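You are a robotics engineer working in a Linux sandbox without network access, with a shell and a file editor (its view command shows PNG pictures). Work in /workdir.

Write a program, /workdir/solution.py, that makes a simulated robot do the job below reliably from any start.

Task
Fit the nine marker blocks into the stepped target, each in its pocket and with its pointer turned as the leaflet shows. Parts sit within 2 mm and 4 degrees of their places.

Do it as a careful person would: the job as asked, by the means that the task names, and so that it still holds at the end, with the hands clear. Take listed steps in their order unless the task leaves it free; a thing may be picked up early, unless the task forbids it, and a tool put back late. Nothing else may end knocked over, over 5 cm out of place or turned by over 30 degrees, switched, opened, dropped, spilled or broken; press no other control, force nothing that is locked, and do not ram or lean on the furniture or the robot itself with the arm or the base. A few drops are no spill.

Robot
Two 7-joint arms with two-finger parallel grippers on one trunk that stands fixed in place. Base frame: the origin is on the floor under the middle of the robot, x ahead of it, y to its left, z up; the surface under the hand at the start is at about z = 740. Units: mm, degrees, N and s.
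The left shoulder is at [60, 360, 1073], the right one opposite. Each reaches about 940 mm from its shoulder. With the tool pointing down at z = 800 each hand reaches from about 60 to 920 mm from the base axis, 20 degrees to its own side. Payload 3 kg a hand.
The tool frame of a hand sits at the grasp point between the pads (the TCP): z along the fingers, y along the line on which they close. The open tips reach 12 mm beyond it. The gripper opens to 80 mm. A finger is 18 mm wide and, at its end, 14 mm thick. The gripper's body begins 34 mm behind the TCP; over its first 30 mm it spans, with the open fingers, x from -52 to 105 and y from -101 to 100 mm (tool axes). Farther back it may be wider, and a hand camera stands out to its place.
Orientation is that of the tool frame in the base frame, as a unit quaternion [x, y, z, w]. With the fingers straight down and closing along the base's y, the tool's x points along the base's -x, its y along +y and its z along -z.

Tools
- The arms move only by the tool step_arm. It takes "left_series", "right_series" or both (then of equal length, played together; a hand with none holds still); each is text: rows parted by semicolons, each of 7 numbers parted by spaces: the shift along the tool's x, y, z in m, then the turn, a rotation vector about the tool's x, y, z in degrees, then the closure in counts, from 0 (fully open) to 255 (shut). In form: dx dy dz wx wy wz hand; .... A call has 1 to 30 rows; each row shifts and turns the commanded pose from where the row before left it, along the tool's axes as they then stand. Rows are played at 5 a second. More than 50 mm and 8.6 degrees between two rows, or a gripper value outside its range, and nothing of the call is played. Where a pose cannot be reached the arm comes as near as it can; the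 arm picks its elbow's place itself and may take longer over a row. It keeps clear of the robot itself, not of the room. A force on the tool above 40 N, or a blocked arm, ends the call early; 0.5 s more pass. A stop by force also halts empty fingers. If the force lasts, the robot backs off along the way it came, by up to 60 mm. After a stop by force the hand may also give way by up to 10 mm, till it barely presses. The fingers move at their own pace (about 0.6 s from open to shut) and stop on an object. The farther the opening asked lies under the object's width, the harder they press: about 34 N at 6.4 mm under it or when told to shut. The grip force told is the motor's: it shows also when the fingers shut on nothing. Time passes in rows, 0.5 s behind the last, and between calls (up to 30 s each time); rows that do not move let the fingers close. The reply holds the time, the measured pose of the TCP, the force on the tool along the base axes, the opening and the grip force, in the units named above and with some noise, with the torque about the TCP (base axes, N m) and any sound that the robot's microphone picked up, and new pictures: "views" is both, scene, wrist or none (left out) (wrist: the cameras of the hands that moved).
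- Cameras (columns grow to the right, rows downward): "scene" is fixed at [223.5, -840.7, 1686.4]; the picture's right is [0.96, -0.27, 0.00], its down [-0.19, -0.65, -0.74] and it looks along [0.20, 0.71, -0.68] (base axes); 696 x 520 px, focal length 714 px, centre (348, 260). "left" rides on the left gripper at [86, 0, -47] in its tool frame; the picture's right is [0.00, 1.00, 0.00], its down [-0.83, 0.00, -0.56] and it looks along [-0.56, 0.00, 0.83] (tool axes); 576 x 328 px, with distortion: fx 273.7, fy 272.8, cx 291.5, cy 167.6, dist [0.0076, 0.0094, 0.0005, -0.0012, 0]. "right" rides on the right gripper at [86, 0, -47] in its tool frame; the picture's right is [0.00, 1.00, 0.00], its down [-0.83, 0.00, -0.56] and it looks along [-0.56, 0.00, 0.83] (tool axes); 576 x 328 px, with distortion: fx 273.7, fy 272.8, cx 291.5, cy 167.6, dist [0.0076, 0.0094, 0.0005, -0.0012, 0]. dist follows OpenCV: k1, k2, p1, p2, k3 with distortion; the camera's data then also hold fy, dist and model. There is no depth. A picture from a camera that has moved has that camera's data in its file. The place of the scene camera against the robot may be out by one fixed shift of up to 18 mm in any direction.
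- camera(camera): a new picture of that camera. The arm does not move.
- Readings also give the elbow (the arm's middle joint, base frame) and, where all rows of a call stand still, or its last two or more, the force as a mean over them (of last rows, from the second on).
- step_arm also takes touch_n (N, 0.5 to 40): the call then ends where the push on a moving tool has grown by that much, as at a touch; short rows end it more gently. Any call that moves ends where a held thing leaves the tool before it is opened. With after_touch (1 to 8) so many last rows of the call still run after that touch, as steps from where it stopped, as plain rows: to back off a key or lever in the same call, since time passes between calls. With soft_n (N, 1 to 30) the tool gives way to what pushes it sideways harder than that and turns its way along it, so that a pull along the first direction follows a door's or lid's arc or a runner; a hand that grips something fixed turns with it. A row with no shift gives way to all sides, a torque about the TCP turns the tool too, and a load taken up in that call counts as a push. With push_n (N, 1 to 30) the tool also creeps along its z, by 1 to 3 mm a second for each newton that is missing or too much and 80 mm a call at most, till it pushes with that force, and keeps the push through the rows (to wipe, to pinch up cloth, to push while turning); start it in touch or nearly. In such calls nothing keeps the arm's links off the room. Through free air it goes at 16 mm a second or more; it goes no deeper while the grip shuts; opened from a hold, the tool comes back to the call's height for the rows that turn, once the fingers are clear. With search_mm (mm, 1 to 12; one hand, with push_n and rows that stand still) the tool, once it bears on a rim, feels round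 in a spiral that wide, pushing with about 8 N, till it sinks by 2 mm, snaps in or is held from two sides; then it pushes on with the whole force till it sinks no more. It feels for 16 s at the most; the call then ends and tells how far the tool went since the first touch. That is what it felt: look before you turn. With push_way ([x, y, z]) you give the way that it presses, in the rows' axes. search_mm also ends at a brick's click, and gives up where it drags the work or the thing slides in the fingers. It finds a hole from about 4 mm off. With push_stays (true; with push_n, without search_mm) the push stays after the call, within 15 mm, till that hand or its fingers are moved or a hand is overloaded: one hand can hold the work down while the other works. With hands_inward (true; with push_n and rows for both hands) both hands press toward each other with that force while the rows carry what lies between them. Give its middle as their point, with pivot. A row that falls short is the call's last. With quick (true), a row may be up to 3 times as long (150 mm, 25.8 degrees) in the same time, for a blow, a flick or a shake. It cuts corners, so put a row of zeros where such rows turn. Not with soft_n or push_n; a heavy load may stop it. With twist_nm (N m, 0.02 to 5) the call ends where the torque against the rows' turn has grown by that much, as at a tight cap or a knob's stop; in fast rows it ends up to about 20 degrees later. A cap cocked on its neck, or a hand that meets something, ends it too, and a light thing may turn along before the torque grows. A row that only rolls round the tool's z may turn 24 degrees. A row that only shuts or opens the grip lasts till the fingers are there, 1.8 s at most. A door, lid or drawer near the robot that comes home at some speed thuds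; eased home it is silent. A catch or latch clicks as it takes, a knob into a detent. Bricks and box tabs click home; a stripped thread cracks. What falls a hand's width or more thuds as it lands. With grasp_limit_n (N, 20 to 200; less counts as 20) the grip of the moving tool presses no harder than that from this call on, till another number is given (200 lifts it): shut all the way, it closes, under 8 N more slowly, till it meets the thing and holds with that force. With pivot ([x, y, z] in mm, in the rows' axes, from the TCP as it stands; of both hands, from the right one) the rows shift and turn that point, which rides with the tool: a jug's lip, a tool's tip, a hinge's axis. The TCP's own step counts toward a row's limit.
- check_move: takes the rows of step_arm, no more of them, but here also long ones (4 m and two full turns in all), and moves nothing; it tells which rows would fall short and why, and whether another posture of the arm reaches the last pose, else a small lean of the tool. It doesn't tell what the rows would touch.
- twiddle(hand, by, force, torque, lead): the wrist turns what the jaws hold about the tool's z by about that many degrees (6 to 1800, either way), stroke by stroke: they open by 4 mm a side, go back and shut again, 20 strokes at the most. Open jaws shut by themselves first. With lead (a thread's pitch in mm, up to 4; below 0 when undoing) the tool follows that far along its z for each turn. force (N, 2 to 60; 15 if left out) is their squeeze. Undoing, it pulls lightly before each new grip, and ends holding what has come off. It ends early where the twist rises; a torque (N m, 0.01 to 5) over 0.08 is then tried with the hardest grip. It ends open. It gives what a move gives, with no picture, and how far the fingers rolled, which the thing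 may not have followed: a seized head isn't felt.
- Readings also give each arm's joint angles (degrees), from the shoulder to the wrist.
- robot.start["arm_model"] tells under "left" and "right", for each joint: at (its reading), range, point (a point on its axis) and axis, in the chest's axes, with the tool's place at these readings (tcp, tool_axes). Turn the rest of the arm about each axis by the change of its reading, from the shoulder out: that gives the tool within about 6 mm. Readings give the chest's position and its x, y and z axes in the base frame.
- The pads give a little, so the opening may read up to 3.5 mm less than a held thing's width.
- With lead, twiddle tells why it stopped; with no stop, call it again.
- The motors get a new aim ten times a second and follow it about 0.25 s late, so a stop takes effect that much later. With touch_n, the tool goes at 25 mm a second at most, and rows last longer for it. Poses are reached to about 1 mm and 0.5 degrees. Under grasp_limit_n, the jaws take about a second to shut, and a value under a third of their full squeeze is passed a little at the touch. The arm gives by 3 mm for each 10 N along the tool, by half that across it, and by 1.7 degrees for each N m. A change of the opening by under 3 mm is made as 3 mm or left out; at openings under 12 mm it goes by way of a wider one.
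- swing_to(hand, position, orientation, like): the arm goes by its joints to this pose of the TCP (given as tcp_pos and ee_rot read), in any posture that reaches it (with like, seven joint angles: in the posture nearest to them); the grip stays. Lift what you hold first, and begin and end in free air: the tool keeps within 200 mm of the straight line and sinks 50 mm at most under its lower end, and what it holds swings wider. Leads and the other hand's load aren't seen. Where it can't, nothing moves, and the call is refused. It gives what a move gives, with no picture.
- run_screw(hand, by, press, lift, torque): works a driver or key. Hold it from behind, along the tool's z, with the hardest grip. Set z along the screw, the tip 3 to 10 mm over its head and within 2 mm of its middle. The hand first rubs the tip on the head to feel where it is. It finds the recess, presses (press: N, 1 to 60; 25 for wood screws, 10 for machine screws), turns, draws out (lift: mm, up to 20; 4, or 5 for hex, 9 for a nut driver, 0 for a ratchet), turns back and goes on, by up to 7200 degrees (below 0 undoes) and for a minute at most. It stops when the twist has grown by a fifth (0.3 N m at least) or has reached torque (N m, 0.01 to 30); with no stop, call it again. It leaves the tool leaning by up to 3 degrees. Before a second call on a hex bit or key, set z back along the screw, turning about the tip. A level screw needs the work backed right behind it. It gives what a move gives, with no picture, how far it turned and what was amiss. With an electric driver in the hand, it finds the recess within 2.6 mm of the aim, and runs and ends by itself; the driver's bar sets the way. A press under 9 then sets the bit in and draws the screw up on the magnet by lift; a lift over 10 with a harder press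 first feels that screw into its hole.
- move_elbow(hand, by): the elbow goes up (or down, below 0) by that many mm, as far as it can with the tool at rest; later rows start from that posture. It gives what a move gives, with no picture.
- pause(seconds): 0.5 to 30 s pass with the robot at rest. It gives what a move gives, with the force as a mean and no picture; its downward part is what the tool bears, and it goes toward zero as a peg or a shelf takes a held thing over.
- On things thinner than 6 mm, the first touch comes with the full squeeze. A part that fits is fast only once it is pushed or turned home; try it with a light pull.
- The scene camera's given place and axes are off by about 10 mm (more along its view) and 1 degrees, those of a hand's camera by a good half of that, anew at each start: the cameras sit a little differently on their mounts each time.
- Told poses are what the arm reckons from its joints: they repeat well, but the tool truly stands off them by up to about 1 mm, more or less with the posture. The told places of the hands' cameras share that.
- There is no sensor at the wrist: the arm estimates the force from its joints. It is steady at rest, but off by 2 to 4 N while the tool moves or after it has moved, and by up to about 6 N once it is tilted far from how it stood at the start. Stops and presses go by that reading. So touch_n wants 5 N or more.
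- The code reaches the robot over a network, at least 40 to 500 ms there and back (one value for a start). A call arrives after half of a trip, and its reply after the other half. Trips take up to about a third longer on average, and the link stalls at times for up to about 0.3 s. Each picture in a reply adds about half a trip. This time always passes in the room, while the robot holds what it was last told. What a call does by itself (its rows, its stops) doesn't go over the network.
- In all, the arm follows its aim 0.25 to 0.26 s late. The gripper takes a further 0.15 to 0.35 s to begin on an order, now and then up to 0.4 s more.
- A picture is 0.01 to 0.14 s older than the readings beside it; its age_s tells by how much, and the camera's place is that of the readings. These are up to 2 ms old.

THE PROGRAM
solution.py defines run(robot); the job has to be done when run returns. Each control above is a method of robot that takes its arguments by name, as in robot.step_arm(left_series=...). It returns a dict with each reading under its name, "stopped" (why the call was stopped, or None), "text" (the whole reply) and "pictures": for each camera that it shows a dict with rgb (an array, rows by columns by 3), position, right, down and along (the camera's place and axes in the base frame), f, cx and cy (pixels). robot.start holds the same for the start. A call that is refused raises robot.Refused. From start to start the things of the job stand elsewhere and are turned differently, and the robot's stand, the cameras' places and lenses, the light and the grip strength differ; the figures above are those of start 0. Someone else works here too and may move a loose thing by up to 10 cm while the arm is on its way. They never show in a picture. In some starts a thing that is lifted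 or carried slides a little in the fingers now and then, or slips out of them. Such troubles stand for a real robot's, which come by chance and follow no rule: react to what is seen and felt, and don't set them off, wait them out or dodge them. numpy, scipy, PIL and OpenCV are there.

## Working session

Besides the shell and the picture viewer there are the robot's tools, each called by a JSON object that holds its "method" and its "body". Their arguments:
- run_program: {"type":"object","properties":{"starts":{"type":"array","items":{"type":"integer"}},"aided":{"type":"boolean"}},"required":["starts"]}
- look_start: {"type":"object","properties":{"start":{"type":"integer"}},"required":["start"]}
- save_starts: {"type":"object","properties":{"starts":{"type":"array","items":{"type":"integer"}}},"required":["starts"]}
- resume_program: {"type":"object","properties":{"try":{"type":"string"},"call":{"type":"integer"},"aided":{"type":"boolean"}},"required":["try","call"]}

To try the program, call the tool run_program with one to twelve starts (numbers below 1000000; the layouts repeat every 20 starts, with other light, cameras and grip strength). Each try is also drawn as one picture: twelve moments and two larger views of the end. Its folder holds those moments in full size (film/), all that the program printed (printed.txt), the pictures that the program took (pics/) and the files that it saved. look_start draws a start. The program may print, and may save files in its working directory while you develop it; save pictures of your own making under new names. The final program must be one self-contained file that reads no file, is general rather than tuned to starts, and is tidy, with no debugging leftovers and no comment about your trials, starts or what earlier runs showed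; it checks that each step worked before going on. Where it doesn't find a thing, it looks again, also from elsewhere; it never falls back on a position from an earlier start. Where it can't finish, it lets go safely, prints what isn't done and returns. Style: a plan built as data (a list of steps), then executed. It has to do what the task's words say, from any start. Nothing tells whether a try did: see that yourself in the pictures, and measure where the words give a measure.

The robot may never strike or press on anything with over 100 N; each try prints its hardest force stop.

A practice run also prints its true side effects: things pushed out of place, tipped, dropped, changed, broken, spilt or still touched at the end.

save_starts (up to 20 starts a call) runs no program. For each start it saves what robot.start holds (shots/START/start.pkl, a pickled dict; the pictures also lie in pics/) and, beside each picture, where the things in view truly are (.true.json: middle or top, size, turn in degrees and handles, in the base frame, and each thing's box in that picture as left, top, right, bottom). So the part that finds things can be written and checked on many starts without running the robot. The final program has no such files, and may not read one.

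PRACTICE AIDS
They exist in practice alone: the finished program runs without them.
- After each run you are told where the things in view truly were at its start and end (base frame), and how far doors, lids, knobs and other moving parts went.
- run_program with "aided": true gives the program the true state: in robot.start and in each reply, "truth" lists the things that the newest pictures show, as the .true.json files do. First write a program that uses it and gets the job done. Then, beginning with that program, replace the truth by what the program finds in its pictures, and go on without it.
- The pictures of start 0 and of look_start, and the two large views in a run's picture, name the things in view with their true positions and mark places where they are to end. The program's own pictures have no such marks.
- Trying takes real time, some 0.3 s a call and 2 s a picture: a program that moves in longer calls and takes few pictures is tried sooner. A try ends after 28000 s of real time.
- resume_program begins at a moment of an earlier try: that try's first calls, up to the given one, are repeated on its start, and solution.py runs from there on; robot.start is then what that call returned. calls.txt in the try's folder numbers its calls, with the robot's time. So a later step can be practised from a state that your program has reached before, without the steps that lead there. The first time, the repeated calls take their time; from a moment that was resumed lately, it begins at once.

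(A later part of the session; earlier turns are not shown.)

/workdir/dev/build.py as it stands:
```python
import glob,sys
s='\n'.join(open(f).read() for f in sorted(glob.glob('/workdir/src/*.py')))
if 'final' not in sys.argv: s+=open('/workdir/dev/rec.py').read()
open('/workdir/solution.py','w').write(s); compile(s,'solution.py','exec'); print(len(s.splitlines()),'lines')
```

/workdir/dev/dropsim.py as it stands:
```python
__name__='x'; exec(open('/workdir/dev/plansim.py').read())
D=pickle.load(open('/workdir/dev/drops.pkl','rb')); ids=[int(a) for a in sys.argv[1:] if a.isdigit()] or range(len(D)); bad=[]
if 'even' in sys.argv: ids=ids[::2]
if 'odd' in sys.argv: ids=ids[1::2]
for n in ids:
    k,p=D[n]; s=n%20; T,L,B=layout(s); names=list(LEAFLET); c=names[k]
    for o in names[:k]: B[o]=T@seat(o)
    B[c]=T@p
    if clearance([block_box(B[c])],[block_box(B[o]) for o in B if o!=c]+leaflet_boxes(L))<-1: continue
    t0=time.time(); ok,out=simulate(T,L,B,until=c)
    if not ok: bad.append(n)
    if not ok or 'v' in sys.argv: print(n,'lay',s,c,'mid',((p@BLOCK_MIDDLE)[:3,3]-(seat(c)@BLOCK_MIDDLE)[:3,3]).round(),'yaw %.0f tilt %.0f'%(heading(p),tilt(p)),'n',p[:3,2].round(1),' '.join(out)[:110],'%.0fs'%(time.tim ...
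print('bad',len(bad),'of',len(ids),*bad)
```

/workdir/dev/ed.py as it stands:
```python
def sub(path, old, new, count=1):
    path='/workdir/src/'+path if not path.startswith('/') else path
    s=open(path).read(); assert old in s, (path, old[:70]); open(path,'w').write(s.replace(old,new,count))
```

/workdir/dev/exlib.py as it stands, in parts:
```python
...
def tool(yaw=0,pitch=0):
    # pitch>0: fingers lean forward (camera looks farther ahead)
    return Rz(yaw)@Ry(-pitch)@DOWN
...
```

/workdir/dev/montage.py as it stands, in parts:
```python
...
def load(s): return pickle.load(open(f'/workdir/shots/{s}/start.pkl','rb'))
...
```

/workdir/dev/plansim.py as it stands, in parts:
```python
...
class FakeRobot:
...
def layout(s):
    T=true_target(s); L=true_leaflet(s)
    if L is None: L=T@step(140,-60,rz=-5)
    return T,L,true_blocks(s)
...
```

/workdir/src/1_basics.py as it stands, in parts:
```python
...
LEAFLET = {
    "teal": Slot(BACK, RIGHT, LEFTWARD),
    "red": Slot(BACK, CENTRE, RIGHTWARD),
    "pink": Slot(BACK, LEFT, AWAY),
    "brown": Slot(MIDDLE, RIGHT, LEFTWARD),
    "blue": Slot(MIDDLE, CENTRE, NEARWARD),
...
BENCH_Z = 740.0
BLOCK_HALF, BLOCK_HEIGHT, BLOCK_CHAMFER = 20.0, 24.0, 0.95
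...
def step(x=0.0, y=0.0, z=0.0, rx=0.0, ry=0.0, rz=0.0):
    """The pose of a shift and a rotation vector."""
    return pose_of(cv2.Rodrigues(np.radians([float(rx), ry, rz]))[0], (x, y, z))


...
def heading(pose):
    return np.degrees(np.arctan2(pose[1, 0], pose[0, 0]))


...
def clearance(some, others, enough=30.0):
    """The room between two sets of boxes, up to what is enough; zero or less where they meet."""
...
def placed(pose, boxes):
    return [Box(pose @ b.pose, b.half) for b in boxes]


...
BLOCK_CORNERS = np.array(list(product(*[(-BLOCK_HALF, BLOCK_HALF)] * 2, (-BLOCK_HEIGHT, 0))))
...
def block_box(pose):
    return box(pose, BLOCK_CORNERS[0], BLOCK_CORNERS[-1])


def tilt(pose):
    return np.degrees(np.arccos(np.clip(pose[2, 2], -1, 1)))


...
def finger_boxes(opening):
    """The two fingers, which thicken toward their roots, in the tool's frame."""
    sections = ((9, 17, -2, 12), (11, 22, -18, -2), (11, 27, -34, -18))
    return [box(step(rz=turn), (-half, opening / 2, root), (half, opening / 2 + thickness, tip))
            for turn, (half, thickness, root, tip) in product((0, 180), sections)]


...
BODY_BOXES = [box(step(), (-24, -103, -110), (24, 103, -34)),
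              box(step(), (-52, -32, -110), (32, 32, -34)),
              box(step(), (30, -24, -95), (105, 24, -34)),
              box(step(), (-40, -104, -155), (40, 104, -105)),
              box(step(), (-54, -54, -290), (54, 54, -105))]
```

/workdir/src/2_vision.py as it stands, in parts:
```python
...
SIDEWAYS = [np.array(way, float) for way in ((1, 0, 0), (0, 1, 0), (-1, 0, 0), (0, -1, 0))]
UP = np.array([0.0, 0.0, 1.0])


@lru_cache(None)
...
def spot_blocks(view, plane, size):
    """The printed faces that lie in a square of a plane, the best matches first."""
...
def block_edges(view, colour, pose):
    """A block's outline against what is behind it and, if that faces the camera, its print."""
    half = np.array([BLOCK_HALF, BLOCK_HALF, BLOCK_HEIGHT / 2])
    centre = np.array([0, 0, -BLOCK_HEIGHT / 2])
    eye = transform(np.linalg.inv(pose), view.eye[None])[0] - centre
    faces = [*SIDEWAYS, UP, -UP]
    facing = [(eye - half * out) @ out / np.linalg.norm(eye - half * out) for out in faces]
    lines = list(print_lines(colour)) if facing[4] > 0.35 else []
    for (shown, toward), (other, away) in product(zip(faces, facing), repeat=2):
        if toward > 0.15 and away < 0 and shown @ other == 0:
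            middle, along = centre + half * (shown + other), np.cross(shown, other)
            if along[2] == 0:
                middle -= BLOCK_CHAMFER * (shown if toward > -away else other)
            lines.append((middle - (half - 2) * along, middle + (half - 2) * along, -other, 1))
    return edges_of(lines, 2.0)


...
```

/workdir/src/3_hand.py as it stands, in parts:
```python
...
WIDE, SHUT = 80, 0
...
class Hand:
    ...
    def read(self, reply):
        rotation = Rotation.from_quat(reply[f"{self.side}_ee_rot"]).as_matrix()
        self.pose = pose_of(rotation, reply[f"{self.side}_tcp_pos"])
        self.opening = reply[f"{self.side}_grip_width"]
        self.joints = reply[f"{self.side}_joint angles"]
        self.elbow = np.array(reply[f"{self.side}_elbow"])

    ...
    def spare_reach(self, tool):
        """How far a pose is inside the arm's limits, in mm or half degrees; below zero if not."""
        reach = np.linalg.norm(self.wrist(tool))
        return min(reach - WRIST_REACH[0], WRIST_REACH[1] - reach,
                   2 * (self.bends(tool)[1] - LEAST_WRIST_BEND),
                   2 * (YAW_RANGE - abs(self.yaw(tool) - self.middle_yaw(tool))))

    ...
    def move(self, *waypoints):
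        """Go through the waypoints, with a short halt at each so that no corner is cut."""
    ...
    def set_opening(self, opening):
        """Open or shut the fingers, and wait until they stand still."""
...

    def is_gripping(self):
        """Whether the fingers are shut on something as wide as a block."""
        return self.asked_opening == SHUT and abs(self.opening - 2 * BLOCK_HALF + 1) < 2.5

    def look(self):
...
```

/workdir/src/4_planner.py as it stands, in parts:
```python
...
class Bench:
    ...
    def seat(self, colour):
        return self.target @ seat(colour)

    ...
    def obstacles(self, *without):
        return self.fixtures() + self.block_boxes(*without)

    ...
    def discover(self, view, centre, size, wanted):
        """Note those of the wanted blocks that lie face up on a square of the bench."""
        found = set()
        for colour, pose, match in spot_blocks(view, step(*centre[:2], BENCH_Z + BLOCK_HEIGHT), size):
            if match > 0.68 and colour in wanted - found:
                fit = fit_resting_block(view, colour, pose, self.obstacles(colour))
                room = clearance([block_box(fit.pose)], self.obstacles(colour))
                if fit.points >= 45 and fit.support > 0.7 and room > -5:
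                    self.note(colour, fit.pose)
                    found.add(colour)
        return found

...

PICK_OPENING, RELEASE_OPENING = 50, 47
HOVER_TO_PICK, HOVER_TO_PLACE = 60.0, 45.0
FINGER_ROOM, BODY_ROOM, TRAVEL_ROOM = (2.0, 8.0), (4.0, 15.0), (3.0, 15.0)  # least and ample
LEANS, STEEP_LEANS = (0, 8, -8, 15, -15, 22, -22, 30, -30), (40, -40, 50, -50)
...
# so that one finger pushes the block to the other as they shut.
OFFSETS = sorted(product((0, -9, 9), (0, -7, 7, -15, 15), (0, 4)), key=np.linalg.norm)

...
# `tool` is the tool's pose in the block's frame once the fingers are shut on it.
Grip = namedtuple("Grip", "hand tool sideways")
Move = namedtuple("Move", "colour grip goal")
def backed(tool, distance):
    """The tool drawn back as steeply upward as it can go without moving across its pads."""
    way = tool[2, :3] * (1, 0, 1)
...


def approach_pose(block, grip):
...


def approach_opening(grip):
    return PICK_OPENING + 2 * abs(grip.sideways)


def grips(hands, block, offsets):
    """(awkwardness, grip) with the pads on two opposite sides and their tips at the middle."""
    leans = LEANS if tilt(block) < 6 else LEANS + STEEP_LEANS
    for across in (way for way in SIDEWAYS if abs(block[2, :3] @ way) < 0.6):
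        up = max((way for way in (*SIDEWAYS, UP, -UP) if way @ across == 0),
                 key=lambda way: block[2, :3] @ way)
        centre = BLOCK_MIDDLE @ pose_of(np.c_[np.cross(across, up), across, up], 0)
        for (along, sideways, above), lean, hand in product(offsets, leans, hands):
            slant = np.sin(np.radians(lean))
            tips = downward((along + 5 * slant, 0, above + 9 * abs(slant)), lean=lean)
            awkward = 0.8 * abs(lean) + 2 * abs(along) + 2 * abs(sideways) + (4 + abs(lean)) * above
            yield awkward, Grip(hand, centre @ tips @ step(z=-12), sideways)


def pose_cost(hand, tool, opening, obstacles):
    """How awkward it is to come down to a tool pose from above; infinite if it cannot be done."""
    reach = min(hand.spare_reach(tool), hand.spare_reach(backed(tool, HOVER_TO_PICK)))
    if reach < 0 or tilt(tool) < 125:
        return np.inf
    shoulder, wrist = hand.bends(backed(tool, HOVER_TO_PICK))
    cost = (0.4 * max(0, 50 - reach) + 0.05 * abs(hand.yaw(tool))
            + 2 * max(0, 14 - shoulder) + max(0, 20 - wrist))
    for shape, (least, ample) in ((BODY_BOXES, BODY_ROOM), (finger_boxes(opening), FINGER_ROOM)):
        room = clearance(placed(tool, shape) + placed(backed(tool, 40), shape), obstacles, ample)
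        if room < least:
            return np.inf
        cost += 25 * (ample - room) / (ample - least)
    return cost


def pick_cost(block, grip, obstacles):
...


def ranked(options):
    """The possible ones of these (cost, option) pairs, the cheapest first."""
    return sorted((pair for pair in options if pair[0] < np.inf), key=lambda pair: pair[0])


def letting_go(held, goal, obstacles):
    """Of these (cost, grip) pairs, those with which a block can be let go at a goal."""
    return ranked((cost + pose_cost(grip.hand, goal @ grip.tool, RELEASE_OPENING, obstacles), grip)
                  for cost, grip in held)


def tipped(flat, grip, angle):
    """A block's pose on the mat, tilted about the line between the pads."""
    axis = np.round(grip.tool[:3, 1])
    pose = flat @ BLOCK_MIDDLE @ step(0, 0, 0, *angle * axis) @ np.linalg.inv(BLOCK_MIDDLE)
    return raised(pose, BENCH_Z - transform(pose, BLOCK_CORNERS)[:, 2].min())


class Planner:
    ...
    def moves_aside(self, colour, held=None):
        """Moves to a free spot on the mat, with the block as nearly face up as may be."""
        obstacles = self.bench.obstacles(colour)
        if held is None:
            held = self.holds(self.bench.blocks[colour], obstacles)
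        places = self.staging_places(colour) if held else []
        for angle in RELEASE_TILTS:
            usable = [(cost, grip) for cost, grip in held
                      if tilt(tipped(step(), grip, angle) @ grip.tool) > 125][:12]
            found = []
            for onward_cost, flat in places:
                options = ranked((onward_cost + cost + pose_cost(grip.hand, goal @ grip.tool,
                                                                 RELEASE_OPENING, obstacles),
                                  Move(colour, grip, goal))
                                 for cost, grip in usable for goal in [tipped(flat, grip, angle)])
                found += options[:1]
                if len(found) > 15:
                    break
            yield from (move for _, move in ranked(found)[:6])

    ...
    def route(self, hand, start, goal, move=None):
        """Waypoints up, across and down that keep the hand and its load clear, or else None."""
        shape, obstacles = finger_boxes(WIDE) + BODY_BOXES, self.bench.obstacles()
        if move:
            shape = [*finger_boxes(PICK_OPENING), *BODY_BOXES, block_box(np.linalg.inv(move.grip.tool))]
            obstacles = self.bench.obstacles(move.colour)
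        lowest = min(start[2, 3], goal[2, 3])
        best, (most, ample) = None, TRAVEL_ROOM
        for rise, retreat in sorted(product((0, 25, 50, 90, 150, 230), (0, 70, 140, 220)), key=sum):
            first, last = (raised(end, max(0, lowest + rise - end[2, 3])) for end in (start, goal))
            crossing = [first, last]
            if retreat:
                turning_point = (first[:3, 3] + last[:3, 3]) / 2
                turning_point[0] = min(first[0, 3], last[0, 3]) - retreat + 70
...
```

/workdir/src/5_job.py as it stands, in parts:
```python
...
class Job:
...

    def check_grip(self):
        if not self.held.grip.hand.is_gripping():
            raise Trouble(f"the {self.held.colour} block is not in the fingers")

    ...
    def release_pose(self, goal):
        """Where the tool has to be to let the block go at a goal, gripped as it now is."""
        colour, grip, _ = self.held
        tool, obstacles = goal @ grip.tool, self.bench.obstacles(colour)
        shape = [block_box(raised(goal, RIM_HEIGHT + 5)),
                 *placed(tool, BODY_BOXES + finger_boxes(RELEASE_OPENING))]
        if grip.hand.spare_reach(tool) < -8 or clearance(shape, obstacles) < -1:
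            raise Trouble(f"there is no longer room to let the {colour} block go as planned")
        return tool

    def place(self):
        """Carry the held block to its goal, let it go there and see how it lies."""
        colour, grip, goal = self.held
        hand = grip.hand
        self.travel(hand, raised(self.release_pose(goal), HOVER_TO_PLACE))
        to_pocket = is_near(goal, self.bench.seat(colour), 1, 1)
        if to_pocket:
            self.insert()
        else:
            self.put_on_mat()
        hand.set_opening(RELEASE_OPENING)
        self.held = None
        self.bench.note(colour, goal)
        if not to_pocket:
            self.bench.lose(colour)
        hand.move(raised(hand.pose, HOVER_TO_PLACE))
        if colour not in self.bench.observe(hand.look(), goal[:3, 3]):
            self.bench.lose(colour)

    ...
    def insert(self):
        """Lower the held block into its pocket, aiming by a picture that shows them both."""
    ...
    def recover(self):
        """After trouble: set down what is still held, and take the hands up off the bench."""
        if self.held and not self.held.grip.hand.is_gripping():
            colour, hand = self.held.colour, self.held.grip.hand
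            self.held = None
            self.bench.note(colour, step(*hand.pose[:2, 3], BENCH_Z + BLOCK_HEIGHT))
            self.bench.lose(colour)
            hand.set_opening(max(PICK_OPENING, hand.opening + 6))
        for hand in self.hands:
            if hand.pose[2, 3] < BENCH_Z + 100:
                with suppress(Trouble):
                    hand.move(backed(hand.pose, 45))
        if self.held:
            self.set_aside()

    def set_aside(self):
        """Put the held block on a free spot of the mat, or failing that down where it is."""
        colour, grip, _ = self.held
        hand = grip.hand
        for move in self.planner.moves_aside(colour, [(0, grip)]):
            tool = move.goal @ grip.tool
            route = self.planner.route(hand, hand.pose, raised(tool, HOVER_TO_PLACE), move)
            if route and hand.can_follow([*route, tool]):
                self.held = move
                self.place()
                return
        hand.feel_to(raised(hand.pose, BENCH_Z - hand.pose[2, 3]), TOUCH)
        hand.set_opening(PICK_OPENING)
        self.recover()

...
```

```bash
cd /workdir && python - <<'E'
import sys; sys.path.insert(0,'/workdir/dev')
from ed import sub
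P='4_planner.py'
sub(P,'PICK_OPENING, RELEASE_OPENING = 50, 47\n','PICK_PLAY, RELEASE_PLAY = 10, 7\n')
sub(P,'(0, -7, 7, -15, 15), (0, 4))','(0, -7, 7, -15, 15), (0, 4, 6.5))')
sub(P,'Grip = namedtuple("Grip", "hand tool sideways")','Grip = namedtuple("Grip", "hand tool width sideways")')
sub(P,'return PICK_OPENING + 2 * abs(grip.sideways)\n','return grip.width + PICK_PLAY + 2 * abs(grip.sideways)\n\n\ndef release_opening(grip):\n    return grip.width + RELEASE_PLAY\n')
sub(P,'''    """(awkwardness, grip) with the pads on two opposite sides and their tips at the middle."""
    leans = LEANS if tilt(block) < 6 else LEANS + STEEP_LEANS
    for across in (way for way in SIDEWAYS if abs(block[2, :3] @ way) < 0.6):
        up = max((way for way in (*SIDEWAYS, UP, -UP) if way @ across == 0),
                 key=lambda way: block[2, :3] @ way)
''','''    """(awkwardness, grip) with the pads on two opposite faces and their tips at the middle."""
    leans = LEANS if tilt(block) < 6 else LEANS + STEEP_LEANS
    for across in (way for way in FACES if abs(block[2, :3] @ way) < 0.6):
        up = max((way for way in FACES if way @ across == 0), key=lambda way: block[2, :3] @ way)
        width = np.ptp(BLOCK_CORNERS @ across)
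''')
sub(P,'''            yield awkward, Grip(hand, centre @ tips @ step(z=-12), sideways)''','''            yield awkward + 2 * BLOCK_HALF - width, Grip(hand, centre @ tips @ step(z=-12), width, sideways)''')
sub(P,'''    return ranked((cost + pose_cost(grip.hand, goal @ grip.tool, RELEASE_OPENING, obstacles), grip)
                  for cost, grip in held)
''','''    return ranked((cost + release_cost(goal, grip, obstacles), grip) for cost, grip in held)
''')
sub(P,'''def ranked(options):''','''def release_cost(goal, grip, obstacles):
    return pose_cost(grip.hand, goal @ grip.tool, release_opening(grip), obstacles)


def ranked(options):''')
sub(P,'''    """A block's pose on the mat, tilted about the line between the pads."""
    axis = np.round(grip.tool[:3, 1])
''','''    """A block's pose on the mat, tilted about its edge that is most nearly across the fingers."""
    axis = np.round(grip.tool[:3, 1]) if grip.width > BLOCK_HEIGHT else max(SIDEWAYS, key=lambda way: way @ grip.tool[:3, 0])
''')
sub(P,'''                options = ranked((onward_cost + cost + pose_cost(grip.hand, goal @ grip.tool,
                                                                 RELEASE_OPENING, obstacles),
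''','''                options = ranked((onward_cost + cost + release_cost(goal, grip, obstacles),
''')
sub(P,'''            shape = [*finger_boxes(PICK_OPENING), *BODY_BOXES, block_box(np.linalg.inv(move.grip.tool))]
''','''            load = block_box(np.linalg.inv(move.grip.tool))
            shape = [*finger_boxes(release_opening(move.grip)), *BODY_BOXES, load]
''')
sub('2_vision.py','UP = np.array([0.0, 0.0, 1.0])\n','UP = np.array([0.0, 0.0, 1.0])\nFACES = [*SIDEWAYS, UP, -UP]\n')
sub('2_vision.py','''    faces = [*SIDEWAYS, UP, -UP]
    facing = [(eye - half * out) @ out / np.linalg.norm(eye - half * out) for out in faces]''','''    facing = [(eye - half * out) @ out / np.linalg.norm(eye - half * out) for out in FACES]''')
sub('2_vision.py','product(zip(faces, facing), repeat=2)','product(zip(FACES, facing), repeat=2)')
sub('3_hand.py','''    def is_gripping(self):
        """Whether the fingers are shut on something as wide as a block."""
        return self.asked_opening == SHUT and abs(self.opening - 2 * BLOCK_HALF + 1) < 2.5
''','''    def is_gripping(self, width):
        return self.asked_opening == SHUT and abs(self.opening - width + 1) < 2.5
''')
J='5_job.py'
sub(J,'''    def check_grip(self):
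        if not self.held.grip.hand.is_gripping():
''','''    def still_holds(self):
        return self.held.grip.hand.is_gripping(self.held.grip.width)

    def check_grip(self):
        if not self.still_holds():
''')
sub(J,'finger_boxes(RELEASE_OPENING))]','finger_boxes(release_opening(grip)))]')
sub(J,'hand.set_opening(RELEASE_OPENING)','hand.set_opening(release_opening(grip))')
sub(J,'''        if self.held and not self.held.grip.hand.is_gripping():
            colour, hand = self.held.colour, self.held.grip.hand
''','''        if self.held and not self.still_holds():
            colour, grip, _ = self.held
            hand = grip.hand
''')
sub(J,'hand.set_opening(max(PICK_OPENING, hand.opening + 6))','hand.set_opening(min(WIDE, max(grip.width, hand.opening) + RELEASE_PLAY))')
sub(J,'hand.set_opening(PICK_OPENING)','hand.set_opening(release_opening(grip))')
E
export OMP_NUM_THREADS=1; (python dev/dropsim.py v 0 14 76 132 138 166 182 190 230 246 248 262 284 > /tmp/even.txt 2>&1 &) ; python dev/dropsim.py v 29 45 65 79 131 153 165 167 241 283 > /tmp/odd.txt 2>&1; sleep 25; cat /tmp/even.txt /tmp/odd.txt | cut -c1-190
```

```text
0 lay 0 orange mid [-5. 28.  8.] yaw 90 tilt 19 n [-0.   0.3  0.9] oraR^8 2s
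14 lay 14 orange mid [ -7. -24.   9.] yaw 10 tilt 0 n [0. 0. 1.] oraL 1s
76 lay 16 pink mid [ 58. -38. -44.] yaw 25 tilt 0 n [ 0. -0.  1.] !!there is no way to move the pink block at [114.  32.] 2s
132 lay 12 yellow mid [  2. -16.   9.] yaw 100 tilt 180 n [-0.  0. -1.] yelL*^-50+T90 yelR*^28+T12 yelL 4s
138 lay 18 brown mid [105. -14. -20.] yaw 7 tilt 90 n [1. 0. 0.] !!there is no way to move the brown block at [117. -84.] 3s
166 lay 6 blue mid [  2. -22.   9.] yaw -87 tilt 0 n [ 0. -0.  1.] bluR* bluR 2s
182 lay 2 red mid [ 55. -41. -36.] yaw -78 tilt 90 n [1.  0.2 0. ] !!there is no way to move the red block at [122. -39.] 3s
190 lay 10 yellow mid [  2. -11.   9.] yaw -82 tilt 0 n [-0.  0.  1.] yelL 2s
230 lay 10 teal mid [  7. -58. -44.] yaw 170 tilt 180 n [-0. -0. -1.] !!there is no way to move the teal block at [  63. -128.] 4s
246 lay 6 orange mid [-8.  2. 13.] yaw 3 tilt 91 n [ 0.1 -1.  -0. ] oraR*^-22T90 oraR*^28+T12 oraR 1s
248 lay 8 blue mid [  3. -21.   9.] yaw -170 tilt 0 n [-0. -0.  1.] bluL 2s
262 lay 2 purple mid [-0.  5.  8.] yaw -2 tilt 90 n [-0. -1.  0.] purR*^-8T90 purR*^28+T12 purL 1s
284 lay 4 pink mid [ 45. -39. -36.] yaw -77 tilt 90 n [ 1.   0.2 -0. ] pinR*+T90 pinL*^28+T12 pinR@90 3s
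bad 4 of 13 76 138 182 230
29 lay 9 yellow mid [  7. -28.   8.] yaw 90 tilt 163 n [-0.   0.3 -1. ] yelR*^-15T180 yelR*^30T100 yelR*^28+T12 yelR 3s
/workdir/src/4_planner.py:113: RuntimeWarning: invalid value encountered in divide
  return tool @ step(*distance * way / np.linalg.norm(way))
45 lay 5 blue mid [ 2. -4. 15.] yaw -16 tilt 55 n [-0.2 -0.8  0.6] bluL*^-30+T90 bluR*^28+T12 bluL 2s
65 lay 5 pink mid [ 57.  23. -44.] yaw -15 tilt 0 n [ 0. -0.  1.] !!there is no way to move the pink block at [113.  93.] 2s
79 lay 19 orange mid [  3. -11.   9.] yaw 15 tilt 0 n [0. 0. 1.] oraR 2s
131 lay 11 brown mid [103. 140. -20.] yaw 24 tilt 90 n [ 1.  -0.2  0. ] !!there is no way to move the brown block at [115.  68.] 4s
153 lay 13 blue mid [ 75. -31.  35.] yaw -179 tilt 36 n [ 0.  -0.6  0.8] !!there is no way to move the blue block at [ 76. -38.] 3s
165 lay 5 brown mid [102.  -5. -20.] yaw -53 tilt 90 n [ 1.  -0.1 -0. ] !!there is no way to move the brown block at [114. -76.] 3s
167 lay 7 orange mid [0. 1. 4.] yaw 0 tilt 13 n [ 0.  -0.2  1. ] !!there is no way to move the orange block at [-56.  -2.] 2s
241 lay 1 purple mid [65. 37. 43.] yaw -37 tilt 63 n [0.7 0.6 0.5] purL*^15+T90 purL*^28+T12 purR 3s
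283 lay 3 purple mid [ 62. -61.  -4.] yaw -114 tilt 90 n [-0.9  0.4 -0. ] purR*^15T90 purR*^28+T12 purL 1s
bad 5 of 10 65 131 153 165 167
```

```bash
cd /workdir && python - <<'E'
import sys; sys.path.insert(0,'/workdir/dev')
from ed import sub
P='4_planner.py'
sub(P,'''    reach = min(hand.spare_reach(tool), hand.spare_reach(backed(tool, HOVER_TO_PICK)))
    if reach < 0 or tilt(tool) < 125:
        return np.inf
''','''    if tilt(tool) < 125:
        return np.inf
    reach = min(hand.spare_reach(tool), hand.spare_reach(backed(tool, HOVER_TO_PICK)))
    if reach < 0:
        return np.inf
''')
E
cat > /tmp/a.py <<'E'
__name__='x'; import sys; exec(open('/workdir/dev/plansim.py').read())
D=pickle.load(open('/workdir/dev/drops.pkl','rb'))
for n in (167,230,153):
    k,p=D[n]; s=n%20; T,L,B=layout(s); names=list(LEAFLET); c=names[k]
    for o in names[:k]: B[o]=T@seat(o)
    B[c]=T@p
    job=Job(FakeRobot()); b=job.bench; b.target,b.leaflet,b.blocks=T,L,B; obs=b.obstacles(c); res=[]
    for aw,g in grips(job.hands,B[c],OFFSETS):
        t=approach_pose(B[c],g)
        if tilt(t)<125 or g.hand.spare_reach(t)<0: continue
        r=[clearance(placed(t,sh)+placed(backed(t,40),sh),obs,20) for sh in (BODY_BOXES,finger_boxes(approach_opening(g)))]
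        res.append((min(r[0]-4,r[1]-2),r,aw,g))
    res.sort(key=lambda x:-x[0]); print(n,(np.linalg.inv(T)@L)[:2,3],heading(L))
    for x in res[:4]: print('  ',np.round(x[1],1),round(x[2]),x[3].hand.side,x[3].sideways,x[3].width,(x[3].tool@step(z=12))[:3,3].round(1),round(tilt(B[c]@x[3].tool)),pick_cost(B[c],x[3],obs))
E
python /tmp/a.py
```

```text
167 [163.51   0.68] -1.0
   [9.  1.6] 44 left 0 40.0 [ 9.   0.  -5.5] 167 inf
   [9.  1.6] 44 right 0 40.0 [ 9.   0.  -5.5] 167 inf
   [9.  1.6] 58 left -7 40.0 [ 9.   0.  -5.5] 167 inf
   [9.  1.6] 58 right -7 40.0 [ 9.   0.  -5.5] 167 inf
230 [151.97 -19.29] -13.0
   [1.  6.7] 114 right 15 40.0 [  0.   -0.7 -19.8] 172 inf
   [ 1.5 -1. ] 132 right 15 40.0 [  0.    8.3 -19.8] 172 inf
   [ 0.5 15.5] 132 right 15 40.0 [  0.   -9.7 -19.8] 172 inf
   [ 0.3 -1.4] 102 right 15 40.0 [  0.    8.3 -17.3] 172 inf
153 [140. -60.] -5.0
   [15.6 -5.2] 205 right 0 40.0 [-10.9   0.   -2.1] 140 inf
   [15.6 -5.2] 219 right -7 40.0 [-10.9   0.   -2.1] 140 inf
   [15.6 -5.2] 235 right -15 40.0 [-10.9   0.   -2.1] 140 inf
   [15.6 -5.2] 205 right 0 40.0 [-10.9   0.   -2.1] 140 inf
```

```bash
cd /workdir && python - <<'E'
import sys; sys.path.insert(0,'/workdir/dev')
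from ed import sub
P='4_planner.py'
sub(P,'(2.0, 8.0), (4.0, 15.0), (3.0, 15.0)','(0.0, 8.0), (3.0, 15.0), (3.0, 15.0)')
sub(P,'cost += 25 * (ample - room) / (ample - least)','cost += 50 * ((ample - room) / (ample - least)) ** 2')
sub(P,'''        found = set()
        for colour, pose, match in spot_blocks(view, step(*centre[:2], BENCH_Z + BLOCK_HEIGHT), size):
''','''        found, plane = set(), step(*centre[:2], BENCH_Z + BLOCK_HEIGHT)
        for colour, pose, match in spot_blocks(view, plane, size):
''')
sub(P,'''            awkward = 0.8 * abs(lean) + 2 * abs(along) + 2 * abs(sideways) + (4 + abs(lean)) * above
            yield awkward + 2 * BLOCK_HALF - width, Grip(hand, centre @ tips @ step(z=-12), width, sideways)
''','''            awkward = (0.8 * abs(lean) + 2 * abs(along) + 2 * abs(sideways)
                       + (4 + abs(lean)) * above + (2 * BLOCK_HALF - width))
            yield awkward, Grip(hand, centre @ tips @ step(z=-12), width, sideways)
''')
sub(P,'''    """A block's pose on the mat, tilted about its edge that is most nearly across the fingers."""
    axis = np.round(grip.tool[:3, 1]) if grip.width > BLOCK_HEIGHT else max(SIDEWAYS, key=lambda way: way @ grip.tool[:3, 0])
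''','''    """A block's pose on the mat, tilted about one of its long edges that runs across the hand."""
    across = grip.tool[:3, 1 if grip.width > BLOCK_HEIGHT else 0]
    axis = max(SIDEWAYS, key=lambda way: way @ across)
''')
E
export OMP_NUM_THREADS=1; (python dev/plansim.py > /tmp/even.txt 2>&1 &) ; python dev/dropsim.py v 167 230 246 262 45 283 > /tmp/odd.txt 2>&1; sleep 22; cat /tmp/even.txt /tmp/odd.txt | cut -c1-190; awk 'length>100{print FILENAME": "FNR}' src/*.py; rm dev/DROPS; python dev/build.py
```

```text
0 True teaR@90 redR pinL@-90 broL*^-15 broR@180 bluR yelR purL oraL^8 greR 1.1s
1 True teaR redR@90 pinR broR@180 bluR yelR*^15 yelR purR oraL greR 1.1s
2 True teaR@90 redR pinL broL bluL yelR purL oraR greR*^15 greR 1.1s
3 True teaR^15@90 redR pinL broL^-8 bluR purR*^22 yelL purL oraR greR^8 1.2s
4 True teaL redR^8 pinR broR@180 bluR yelL@-180 purL^-8 oraL^-15 greL* greR 1.1s
5 True teaR^8@90 redL^8 pinL^8 broL^15 bluL yelR^15 purL oraL* oraL greR* greR 1.5s
6 True purL*^8~-15 teaL redR^-15@180 pinR broL*^8 broL bluR yelR purL oraR greL 3.4s
7 True teaL@-90 redL pinL broR bluL yelR purR oraL greR^-8@180 0.7s
8 True teaR redR^8 pinL@-90 broR bluR yelR purL oraL*^22 oraL greR 1.1s
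9 True teaL redR@180 pinL@-90 broR@180 bluR@180 yelL purR^-8 oraL^-8~-15 greL 2.5s
10 True teaL@-180 redL pinR@90 broR@180 bluR yelL purR oraL^8 greL 0.7s
11 True teaL redR pinL* pinL broL@-180 bluR^8 yelR*^15 yelR purL* purL oraL greL 2.1s
12 True teaR^8 redL@-90 pinL broL bluL@-180 yelR purL^-8@-180 oraR greR 0.7s
13 True teaR^-22@180 redL^-22@-180 pinL^15 broL^15 bluL^8 yelL@-180 purL oraL greR^8 0.5s
14 True teaL@-90 redR pinL@-180 broL@-180 bluR yelL purL oraR greL 0.7s
15 True teaL redR@180 pinR@90+ broR bluL^-8 yelR@180 purR^-8 oraL greR^-8@180 2.4s
16 True teaR redR pinL^-15 broL bluL yelL purL^-30@-180 oraL greR*^-8 greR 1.2s
17 True teaL redR pinL@-90 broR@180 bluR@180 yelL purL oraL^-15 greR 0.7s
18 True teaL@-90 redR@90 pinL broR bluR yelL purL^-8@-180 oraL greR 0.7s
19 True teaR^-22 redR@90 pinL broL* broR bluL@-180 yelR@180 purR oraL greL 1.1s
167 lay 7 orange mid [0. 1. 4.] yaw 0 tilt 13 n [ 0.  -0.2  1. ] oraL 1s
230 lay 10 teal mid [  7. -58. -44.] yaw 170 tilt 180 n [-0. -0. -1.] !!there is no way to move the teal block at [  63. -128.] 4s
246 lay 6 orange mid [-8.  2. 13.] yaw 3 tilt 91 n [ 0.1 -1.  -0. ] oraR*^-15T90 oraR*^28+T12 oraR 1s
262 lay 2 purple mid [-0.  5.  8.] yaw -2 tilt 90 n [-0. -1.  0.] purR*^-8T90 purR*^28+T12 purL 1s
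45 lay 5 blue mid [ 2. -4. 15.] yaw -16 tilt 55 n [-0.2 -0.8  0.6] bluL*^-30+T90 bluR*^28+T12 bluL 2s
283 lay 3 purple mid [ 62. -61.  -4.] yaw -114 tilt 90 n [-0.9  0.4 -0. ] purR*^15T90 purR*^28+T12 purL 1s
bad 1 of 6 230
1641 lines
```

{"method": "run_program", "body": {"starts": [106,109,115,113,119,104], "aided": true}}

```text
start 106: the program ran to its end; ended at 547 s after 289 calls; force stops 0; side effects: none; picture: runs/013_start106/film.png
truly, at the start (base frame, mm): marker block middle [338.0, -123.0, 752.0], turned -110.0 degrees; marker block middle [431.0, 249.0, 752.0], turned -138.0 degrees; marker block middle [543.0, -134.0, 752.0], turned 3.0 degrees; marker block middle [373.0, 49.0, 752.0], turned -87.0 degrees; marker block middle [357.0, 219.0, 752.0], turned 161.0 degrees; marker block middle [572.0, 274.0, 752.0], turned 180.0 degrees; marker block middle [442.0, -68.0, 752.0], turned -11.0 degrees; marker block middle [356.0, 151.0, 752.0], turned 73.0 degrees; marker block middle [330.0, -30.0, 752.0], turned -124.0 degrees; green plug middle [449.0, -274.0, 747.0], turned -90.0 degrees; green plug middle [449.0, -326.0, 747.0], turned -90.0 degrees; red plug middle [447.0, -379.0, 747.0], turned -90.0 degrees; red plug middle [447.0, -431.0, 747.0], turned -90.0 degrees; green lead middle [349.0, -300.0, 743.0]; pocket camera middle [535.0, 447.0, 754.0], turned -86.0 degrees; leaflet middle [716.0, 23.0, 873.0], turned -91.0 degrees
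truly, at the end (base frame, mm): marker block middle [457.0, 175.0, 764.0], turned 0.0 degrees; marker block middle [457.0, 106.0, 764.0], turned -90.0 degrees; marker block middle [458.0, 35.0, 764.0], turned 90.0 degrees; marker block middle [513.0, 175.0, 780.0], turned -180.0 degrees; marker block middle [513.0, 105.0, 780.0], turned 90.0 degrees; marker block middle [514.0, 35.0, 780.0], turned 0.0 degrees; marker block middle [570.0, 176.0, 796.0], turned -90.0 degrees; marker block middle [570.0, 106.0, 796.0], turned -180.0 degrees; marker block middle [570.0, 35.0, 796.0], turned 0.0 degrees; wiring chart middle [768.0, -510.0, 873.0], turned -90.0 degrees; leaflet middle [802.0, 715.0, 873.0], turned -90.0 degrees; red lead middle [350.0, -405.0, 743.0]; green lead middle [349.0, -300.0, 743.0]
truly, parts that move: brown mailer right lid wing turns from 90 (shut) to 0 (open) degrees: 0 at the start, 0 to 0 on the way, 0 at the end; brown mailer right back ear turns from 90 (shut) to 0 (open) degrees: 0 at the start, 0 to 0 on the way, 0 at the end; brown mailer back wall turns from 90 (shut) to 0 (open) degrees: -0 at the start, -0 to -0 on the way, -0 at the end; brown mailer lid turns from 90 (shut) to 0 (open) degrees: -0 at the start, -0 to -0 on the way, -0 at the end; brown mailer right outer wall turns from 90 (shut) to 0 (open) degrees: -0 at the start, -0 to -0 on the way, -0 at the end; brown mailer tuck flap turns from 90 (shut) to 0 (open) degrees: -0 at the start, -0 to -0 on the way, -0 at the end; brown mailer right wall top turns from 90 (shut) to 0 (open) degrees: -0 at the start, -0 to -0 on the way, -0 at the end
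All nine blocks are in their pockets.
real 660 s, cpu 54 s, robot 547 s, calls 290

start 109: the program ran to its end; ended at 373 s after 229 calls; force stops 0; side effects: none; picture: runs/013_start109/film.png
truly, at the start (base frame, mm): marker block middle [366.0, -178.0, 752.0], turned -10.0 degrees; marker block middle [623.0, 242.0, 752.0], turned 78.0 degrees; marker block middle [455.0, -96.0, 752.0], turned -133.0 degrees; marker block middle [368.0, 11.0, 752.0], turned -174.0 degrees; marker block middle [350.0, 96.0, 752.0], turned -37.0 degrees; marker block middle [396.0, 287.0, 752.0], turned -43.0 degrees; marker block middle [528.0, -159.0, 752.0], turned 22.0 degrees; marker block middle [472.0, 255.0, 752.0], turned 16.0 degrees; marker block middle [444.0, -179.0, 752.0], turned 154.0 degrees; leaflet middle [804.0, 68.0, 873.0], turned -89.0 degrees; green plug middle [499.0, -324.0, 747.0], turned -90.0 degrees; green lead middle [399.0, -350.0, 743.0]; green plug middle [499.0, -376.0, 747.0], turned -90.0 degrees; red plug middle [497.0, -429.0, 747.0], turned -90.0 degrees; red lead middle [400.0, -455.0, 743.0]; red plug middle [497.0, -481.0, 747.0], turned -90.0 degrees
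truly, at the end (base frame, mm): marker block middle [508.0, 125.0, 764.0], turned 0.0 degrees; marker block middle [508.0, 55.0, 764.0], turned -90.0 degrees; marker block middle [508.0, -15.0, 764.0], turned 90.0 degrees; marker block middle [564.0, 125.0, 780.0], turned 180.0 degrees; marker block middle [564.0, 55.0, 780.0], turned 90.0 degrees; marker block middle [564.0, -15.0, 780.0], turned 0.0 degrees; marker block middle [620.0, 125.0, 796.0], turned -90.0 degrees; marker block middle [620.0, 56.0, 796.0], turned 180.0 degrees; marker block middle [620.0, -15.0, 796.0], turned 0.0 degrees; red plug middle [497.0, -481.0, 747.0], turned -90.0 degrees; red plug middle [497.0, -429.0, 747.0], turned -90.0 degrees; red lead middle [400.0, -455.0, 743.0]; green plug middle [499.0, -376.0, 747.0], turned -90.0 degrees; wiring chart middle [818.0, -560.0, 873.0], turned -90.0 degrees; green lead middle [399.0, -350.0, 743.0]; green plug middle [499.0, -324.0, 747.0], turned -90.0 degrees
truly, parts that move: brown mailer back wall turns from 90 (shut) to 0 (open) degrees: -0 at the start, -0 to -0 on the way, -0 at the end; brown mailer right back ear turns from 90 (shut) to 0 (open) degrees: 0 at the start, 0 to 0 on the way, 0 at the end; brown mailer lid turns from 90 (shut) to 0 (open) degrees: -0 at the start, -0 to -0 on the way, -0 at the end; brown mailer right outer wall turns from 90 (shut) to 0 (open) degrees: -0 at the start, -0 to -0 on the way, -0 at the end; brown mailer right lid wing turns from 90 (shut) to 0 (open) degrees: 0 at the start, 0 to 0 on the way, 0 at the end; brown mailer right wall top turns from 90 (shut) to 0 (open) degrees: -0 at the start, -0 to -0 on the way, -0 at the end; brown mailer right inner wall turns from 90 (shut) to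 0 (open) degrees: 0 at the start, 0 to 0 on the way, 0 at the end; brown mailer right front ear turns from 90 (shut) to 0 (open) degrees: -0 at the start, -0 to -0 on the way, -0 at the end
All nine blocks are in their pockets.
real 485 s, cpu 42 s, robot 373 s, calls 230

start 115: the program ran to its end; ended at 444 s after 230 calls; force stops 0; side effects: none; picture: runs/013_start115/film.png
truly, at the start (base frame, mm): marker block middle [608.0, -125.0, 752.0], turned -72.0 degrees; marker block middle [370.0, 102.0, 752.0], turned -143.0 degrees; marker block middle [521.0, 206.0, 752.0], turned -142.0 degrees; marker block middle [401.0, 211.0, 752.0], turned 102.0 degrees; marker block middle [630.0, 219.0, 752.0], turned 130.0 degrees; marker block middle [486.0, 279.0, 752.0], turned 127.0 degrees; marker block middle [451.0, 92.0, 752.0], turned -144.0 degrees; marker block middle [366.0, 282.0, 752.0], turned 8.0 degrees; marker block middle [462.0, -135.0, 752.0], turned -41.0 degrees; marker tin middle [494.0, 397.0, 752.0], turned -95.0 degrees; pocket camera middle [585.0, 397.0, 754.0], turned -86.0 degrees; brown mailer right inner wall middle [438.0, 487.0, 741.0], turned to 0.0 degrees (shut 90.0, open 0.0); green plug middle [499.0, -324.0, 747.0], turned -90.0 degrees; brown mailer right wall top middle [438.0, 515.0, 741.0], turned to -0.0 degrees (shut 90.0, open 0.0); green plug middle [499.0, -376.0, 747.0], turned -90.0 degrees; brown mailer right back ear middle [513.0, 550.0, 741.0], turned to 0.0 degrees (shut 90.0, open 0.0)
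truly, at the end (base frame, mm): marker block middle [508.0, 126.0, 764.0], turned 0.0 degrees; marker block middle [508.0, 55.0, 764.0], turned -90.0 degrees; marker block middle [508.0, -15.0, 764.0], turned 90.0 degrees; marker block middle [564.0, 126.0, 780.0], turned -180.0 degrees; marker block middle [564.0, 55.0, 780.0], turned 90.0 degrees; marker block middle [564.0, -14.0, 780.0], turned 0.0 degrees; marker block middle [620.0, 125.0, 796.0], turned -90.0 degrees; marker block middle [620.0, 56.0, 796.0], turned -180.0 degrees; marker block middle [620.0, -15.0, 796.0], turned 0.0 degrees; red plug middle [497.0, -481.0, 747.0], turned -90.0 degrees; red plug middle [497.0, -429.0, 747.0], turned -90.0 degrees; red lead middle [400.0, -455.0, 743.0]; green plug middle [499.0, -376.0, 747.0], turned -90.0 degrees; wiring chart middle [818.0, -560.0, 873.0], turned -90.0 degrees
truly, parts that move: brown mailer right inner wall turns from 90 (shut) to 0 (open) degrees: 0 at the start, 0 to 0 on the way, 0 at the end; brown mailer right wall top turns from 90 (shut) to 0 (open) degrees: -0 at the start, -0 to -0 on the way, -0 at the end; brown mailer right back ear turns from 90 (shut) to 0 (open) degrees: 0 at the start, 0 to 0 on the way, 0 at the end; brown mailer back wall turns from 90 (shut) to 0 (open) degrees: -0 at the start, -0 to -0 on the way, -0 at the end; brown mailer lid turns from 90 (shut) to 0 (open) degrees: -0 at the start, -0 to -0 on the way, -0 at the end; brown mailer right outer wall turns from 90 (shut) to 0 (open) degrees: -0 at the start, -0 to -0 on the way, -0 at the end; brown mailer right lid wing turns from 90 (shut) to 0 (open) degrees: 0 at the start, 0 to 0 on the way, 0 at the end; brown mailer right front ear turns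 from 90 (shut) to 0 (open) degrees: -0 at the start, -0 to -0 on the way, -0 at the end
All nine blocks are in their pockets.
real 531 s, cpu 41 s, robot 444 s, calls 231

start 113: the program ran to its end; ended at 355 s after 200 calls; force stops 0; side effects: none; picture: runs/013_start113/film.png
truly, at the start (base frame, mm): marker block middle [743.0, -143.0, 752.0], turned -29.0 degrees; marker block middle [633.0, 24.0, 752.0], turned -82.0 degrees; marker block middle [837.0, 216.0, 752.0], turned -55.0 degrees; marker block middle [568.0, -106.0, 752.0], turned -47.0 degrees; marker block middle [609.0, 230.0, 752.0], turned 104.0 degrees; marker block middle [747.0, 277.0, 752.0], turned -6.0 degrees; marker block middle [647.0, -213.0, 752.0], turned -88.0 degrees; marker block middle [585.0, 120.0, 752.0], turned -58.0 degrees; marker block middle [564.0, -218.0, 752.0], turned -119.0 degrees; green plug middle [699.0, -324.0, 747.0], turned -90.0 degrees; green lead middle [599.0, -350.0, 743.0]; green plug middle [699.0, -376.0, 747.0], turned -90.0 degrees; marker tin middle [694.0, 397.0, 752.0], turned -95.0 degrees; red plug middle [697.0, -429.0, 747.0], turned -90.0 degrees; red lead middle [600.0, -455.0, 743.0]; brown mailer right inner wall middle [638.0, 487.0, 741.0], turned to 0.0 degrees (shut 90.0, open 0.0)
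truly, at the end (base frame, mm): marker block middle [708.0, 126.0, 764.0], turned 0.0 degrees; marker block middle [708.0, 55.0, 764.0], turned -90.0 degrees; marker block middle [708.0, -15.0, 764.0], turned 90.0 degrees; marker block middle [764.0, 125.0, 780.0], turned 180.0 degrees; marker block middle [764.0, 55.0, 780.0], turned 90.0 degrees; marker block middle [764.0, -15.0, 780.0], turned 0.0 degrees; marker block middle [820.0, 125.0, 796.0], turned -91.0 degrees; marker block middle [820.0, 56.0, 796.0], turned -180.0 degrees; marker block middle [820.0, -14.0, 796.0], turned 0.0 degrees; red lead middle [600.0, -455.0, 743.0]; red plug middle [697.0, -481.0, 747.0], turned -90.0 degrees; red plug middle [697.0, -429.0, 747.0], turned -90.0 degrees; green lead middle [599.0, -350.0, 743.0]; green plug middle [699.0, -376.0, 747.0], turned -90.0 degrees; green plug middle [699.0, -324.0, 747.0], turned -90.0 degrees
truly, parts that move: brown mailer right inner wall turns from 90 (shut) to 0 (open) degrees: 0 at the start, 0 to 0 on the way, 0 at the end; brown mailer right outer wall turns from 90 (shut) to 0 (open) degrees: -0 at the start, -0 to -0 on the way, -0 at the end; brown mailer right wall top turns from 90 (shut) to 0 (open) degrees: -0 at the start, -0 to -0 on the way, -0 at the end; brown mailer back wall turns from 90 (shut) to 0 (open) degrees: -0 at the start, -0 to -0 on the way, -0 at the end; brown mailer right back ear turns from 90 (shut) to 0 (open) degrees: 0 at the start, 0 to 0 on the way, 0 at the end; brown mailer lid turns from 90 (shut) to 0 (open) degrees: -0 at the start, -0 to -0 on the way, -0 at the end; brown mailer right front ear turns from 90 (shut) to 0 (open) degrees: -0 at the start, -0 to -0 on the way, -0 at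 the end
All nine blocks are in their pockets.
real 452 s, cpu 38 s, robot 354 s, calls 201

start 119: the program ran to its end; ended at 389 s after 233 calls; force stops 0; side effects: none; picture: runs/013_start119/film.png
truly, at the start (base frame, mm): marker block middle [453.0, -298.0, 752.0], turned 140.0 degrees; marker block middle [568.0, 80.0, 752.0], turned 114.0 degrees; marker block middle [431.0, -28.0, 752.0], turned -99.0 degrees; marker block middle [585.0, -302.0, 752.0], turned 56.0 degrees; marker block middle [703.0, 156.0, 752.0], turned -141.0 degrees; marker block middle [642.0, 77.0, 752.0], turned 37.0 degrees; marker block middle [468.0, -107.0, 752.0], turned 111.0 degrees; marker block middle [471.0, 42.0, 752.0], turned 97.0 degrees; marker block middle [698.0, -344.0, 752.0], turned 28.0 degrees; green plug middle [549.0, -474.0, 747.0], turned -90.0 degrees; green lead middle [449.0, -500.0, 743.0]; green plug middle [549.0, -526.0, 747.0], turned -90.0 degrees; red plug middle [547.0, -579.0, 747.0], turned -90.0 degrees; marker tin middle [544.0, 247.0, 752.0], turned -95.0 degrees; red lead middle [450.0, -605.0, 743.0]; leaflet middle [850.0, -97.0, 873.0], turned -89.0 degrees
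truly, at the end (base frame, mm): marker block middle [558.0, -25.0, 764.0], turned 0.0 degrees; marker block middle [559.0, -95.0, 764.0], turned -90.0 degrees; marker block middle [559.0, -165.0, 764.0], turned 90.0 degrees; marker block middle [614.0, -25.0, 780.0], turned -180.0 degrees; marker block middle [615.0, -94.0, 780.0], turned 90.0 degrees; marker block middle [614.0, -164.0, 780.0], turned 0.0 degrees; red plug middle [547.0, -631.0, 747.0], turned -90.0 degrees; red lead middle [450.0, -605.0, 743.0]; red plug middle [547.0, -579.0, 747.0], turned -90.0 degrees; brown mailer left front ear middle [412.0, 631.0, 741.0], turned to -0.0 degrees (shut 90.0, open 0.0); green plug middle [549.0, -526.0, 747.0], turned -90.0 degrees; brown mailer middle [488.0, 515.0, 741.0], turned -90.0 degrees; green lead middle [449.0, -500.0, 743.0]; brown mailer front wall middle [411.0, 515.0, 741.0], turned to 0.0 degrees (shut 90.0, open 0.0); green plug middle [549.0, -474.0, 747.0], turned -90.0 degrees; brown mailer right outer wall middle [488.0, 393.0, 741.0], turned to -0.0 degrees (shut 90.0, open 0.0)
truly, parts that move: brown mailer left outer wall turns from 90 (shut) to 0 (open) degrees: -0 at the start, -0 to -0 on the way, -0 at the end; brown mailer left inner wall turns from 90 (shut) to 0 (open) degrees: 0 at the start, 0 to 0 on the way, 0 at the end; brown mailer left front ear turns from 90 (shut) to 0 (open) degrees: -0 at the start, -0 to -0 on the way, -0 at the end; brown mailer back wall turns from 90 (shut) to 0 (open) degrees: -0 at the start, -0 to -0 on the way, -0 at the end; brown mailer front wall turns from 90 (shut) to 0 (open) degrees: 0 at the start, 0 to 0 on the way, 0 at the end; brown mailer lid turns from 90 (shut) to 0 (open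) degrees: -0 at the start, -0 to -0 on the way, -0 at the end; brown mailer right inner wall turns from 90 (shut) to 0 (open) degrees: 0 at the start, 0 to 0 on the way, 0 at the end; brown mailer right wall top turns from 90 (shut) to 0 (open) degrees: -0 at the start, -0 to -0 on the way, -0 at the end
fit the pink block: the pink block is not in the fingers
All nine blocks are in their pockets.
real 489 s, cpu 39 s, robot 389 s, calls 234

start 104: the program ran to its end; ended at 364 s after 210 calls; force stops 0; side effects: none; picture: runs/013_start104/film.png
truly, at the start (base frame, mm): marker block middle [523.0, -148.0, 752.0], turned -159.0 degrees; marker block middle [553.0, 285.0, 752.0], turned -57.0 degrees; marker block middle [482.0, -54.0, 752.0], turned -15.0 degrees; marker block middle [375.0, -154.0, 752.0], turned -122.0 degrees; marker block middle [302.0, 258.0, 752.0], turned 63.0 degrees; marker block middle [355.0, 184.0, 752.0], turned -63.0 degrees; marker block middle [311.0, 94.0, 752.0], turned -112.0 degrees; marker block middle [390.0, 332.0, 752.0], turned -79.0 degrees; marker block middle [575.0, -82.0, 752.0], turned -2.0 degrees; green plug middle [449.0, -274.0, 747.0], turned -90.0 degrees; green plug middle [449.0, -326.0, 747.0], turned -90.0 degrees; red plug middle [447.0, -379.0, 747.0], turned -90.0 degrees; pocket camera middle [535.0, 447.0, 754.0], turned -86.0 degrees; red plug middle [447.0, -431.0, 747.0], turned -90.0 degrees; wiring chart middle [768.0, -510.0, 873.0], turned -90.0 degrees; marker tin middle [444.0, 447.0, 752.0], turned -95.0 degrees
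truly, at the end (base frame, mm): marker block middle [458.0, 175.0, 764.0], turned 0.0 degrees; marker block middle [458.0, 105.0, 764.0], turned -90.0 degrees; marker block middle [458.0, 35.0, 764.0], turned 90.0 degrees; marker block middle [514.0, 175.0, 780.0], turned 180.0 degrees; marker block middle [514.0, 105.0, 780.0], turned 90.0 degrees; marker block middle [514.0, 36.0, 780.0], turned 0.0 degrees; marker block middle [570.0, 175.0, 796.0], turned -90.0 degrees; marker block middle [570.0, 105.0, 796.0], turned -180.0 degrees; marker block middle [570.0, 35.0, 796.0], turned 1.0 degrees; pocket camera middle [535.0, 447.0, 754.0], turned -86.0 degrees; marker tin middle [444.0, 447.0, 752.0], turned -95.0 degrees; red plug middle [447.0, -431.0, 747.0], turned -90.0 degrees; wiring chart middle [768.0, -510.0, 873.0], turned -90.0 degrees; red plug middle [447.0, -379.0, 747.0], turned -90.0 degrees; red lead middle [350.0, -405.0, 743.0]; green plug middle [449.0, -326.0, 747.0], turned -90.0 degrees
truly, parts that move: brown mailer right lid wing turns from 90 (shut) to 0 (open) degrees: 0 at the start, 0 to 0 on the way, 0 at the end; brown mailer right back ear turns from 90 (shut) to 0 (open) degrees: 0 at the start, 0 to 0 on the way, 0 at the end; brown mailer back wall turns from 90 (shut) to 0 (open) degrees: -0 at the start, -0 to -0 on the way, -0 at the end; brown mailer lid turns from 90 (shut) to 0 (open) degrees: -0 at the start, -0 to -0 on the way, -0 at the end; brown mailer right outer wall turns from 90 (shut) to 0 (open) degrees: -0 at the start, -0 to -0 on the way, -0 at the end; brown mailer right wall top turns from 90 (shut) to 0 (open) degrees: -0 at the start, -0 to -0 on the way, -0 at the end; brown mailer tuck flap turns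 from 90 (shut) to 0 (open) degrees: -0 at the start, -0 to -0 on the way, -0 at the end; brown mailer right inner wall turns from 90 (shut) to 0 (open) degrees: 0 at the start, 0 to 0 on the way, 0 at the end
All nine blocks are in their pockets.
real 459 s, cpu 38 s, robot 364 s, calls 211
```

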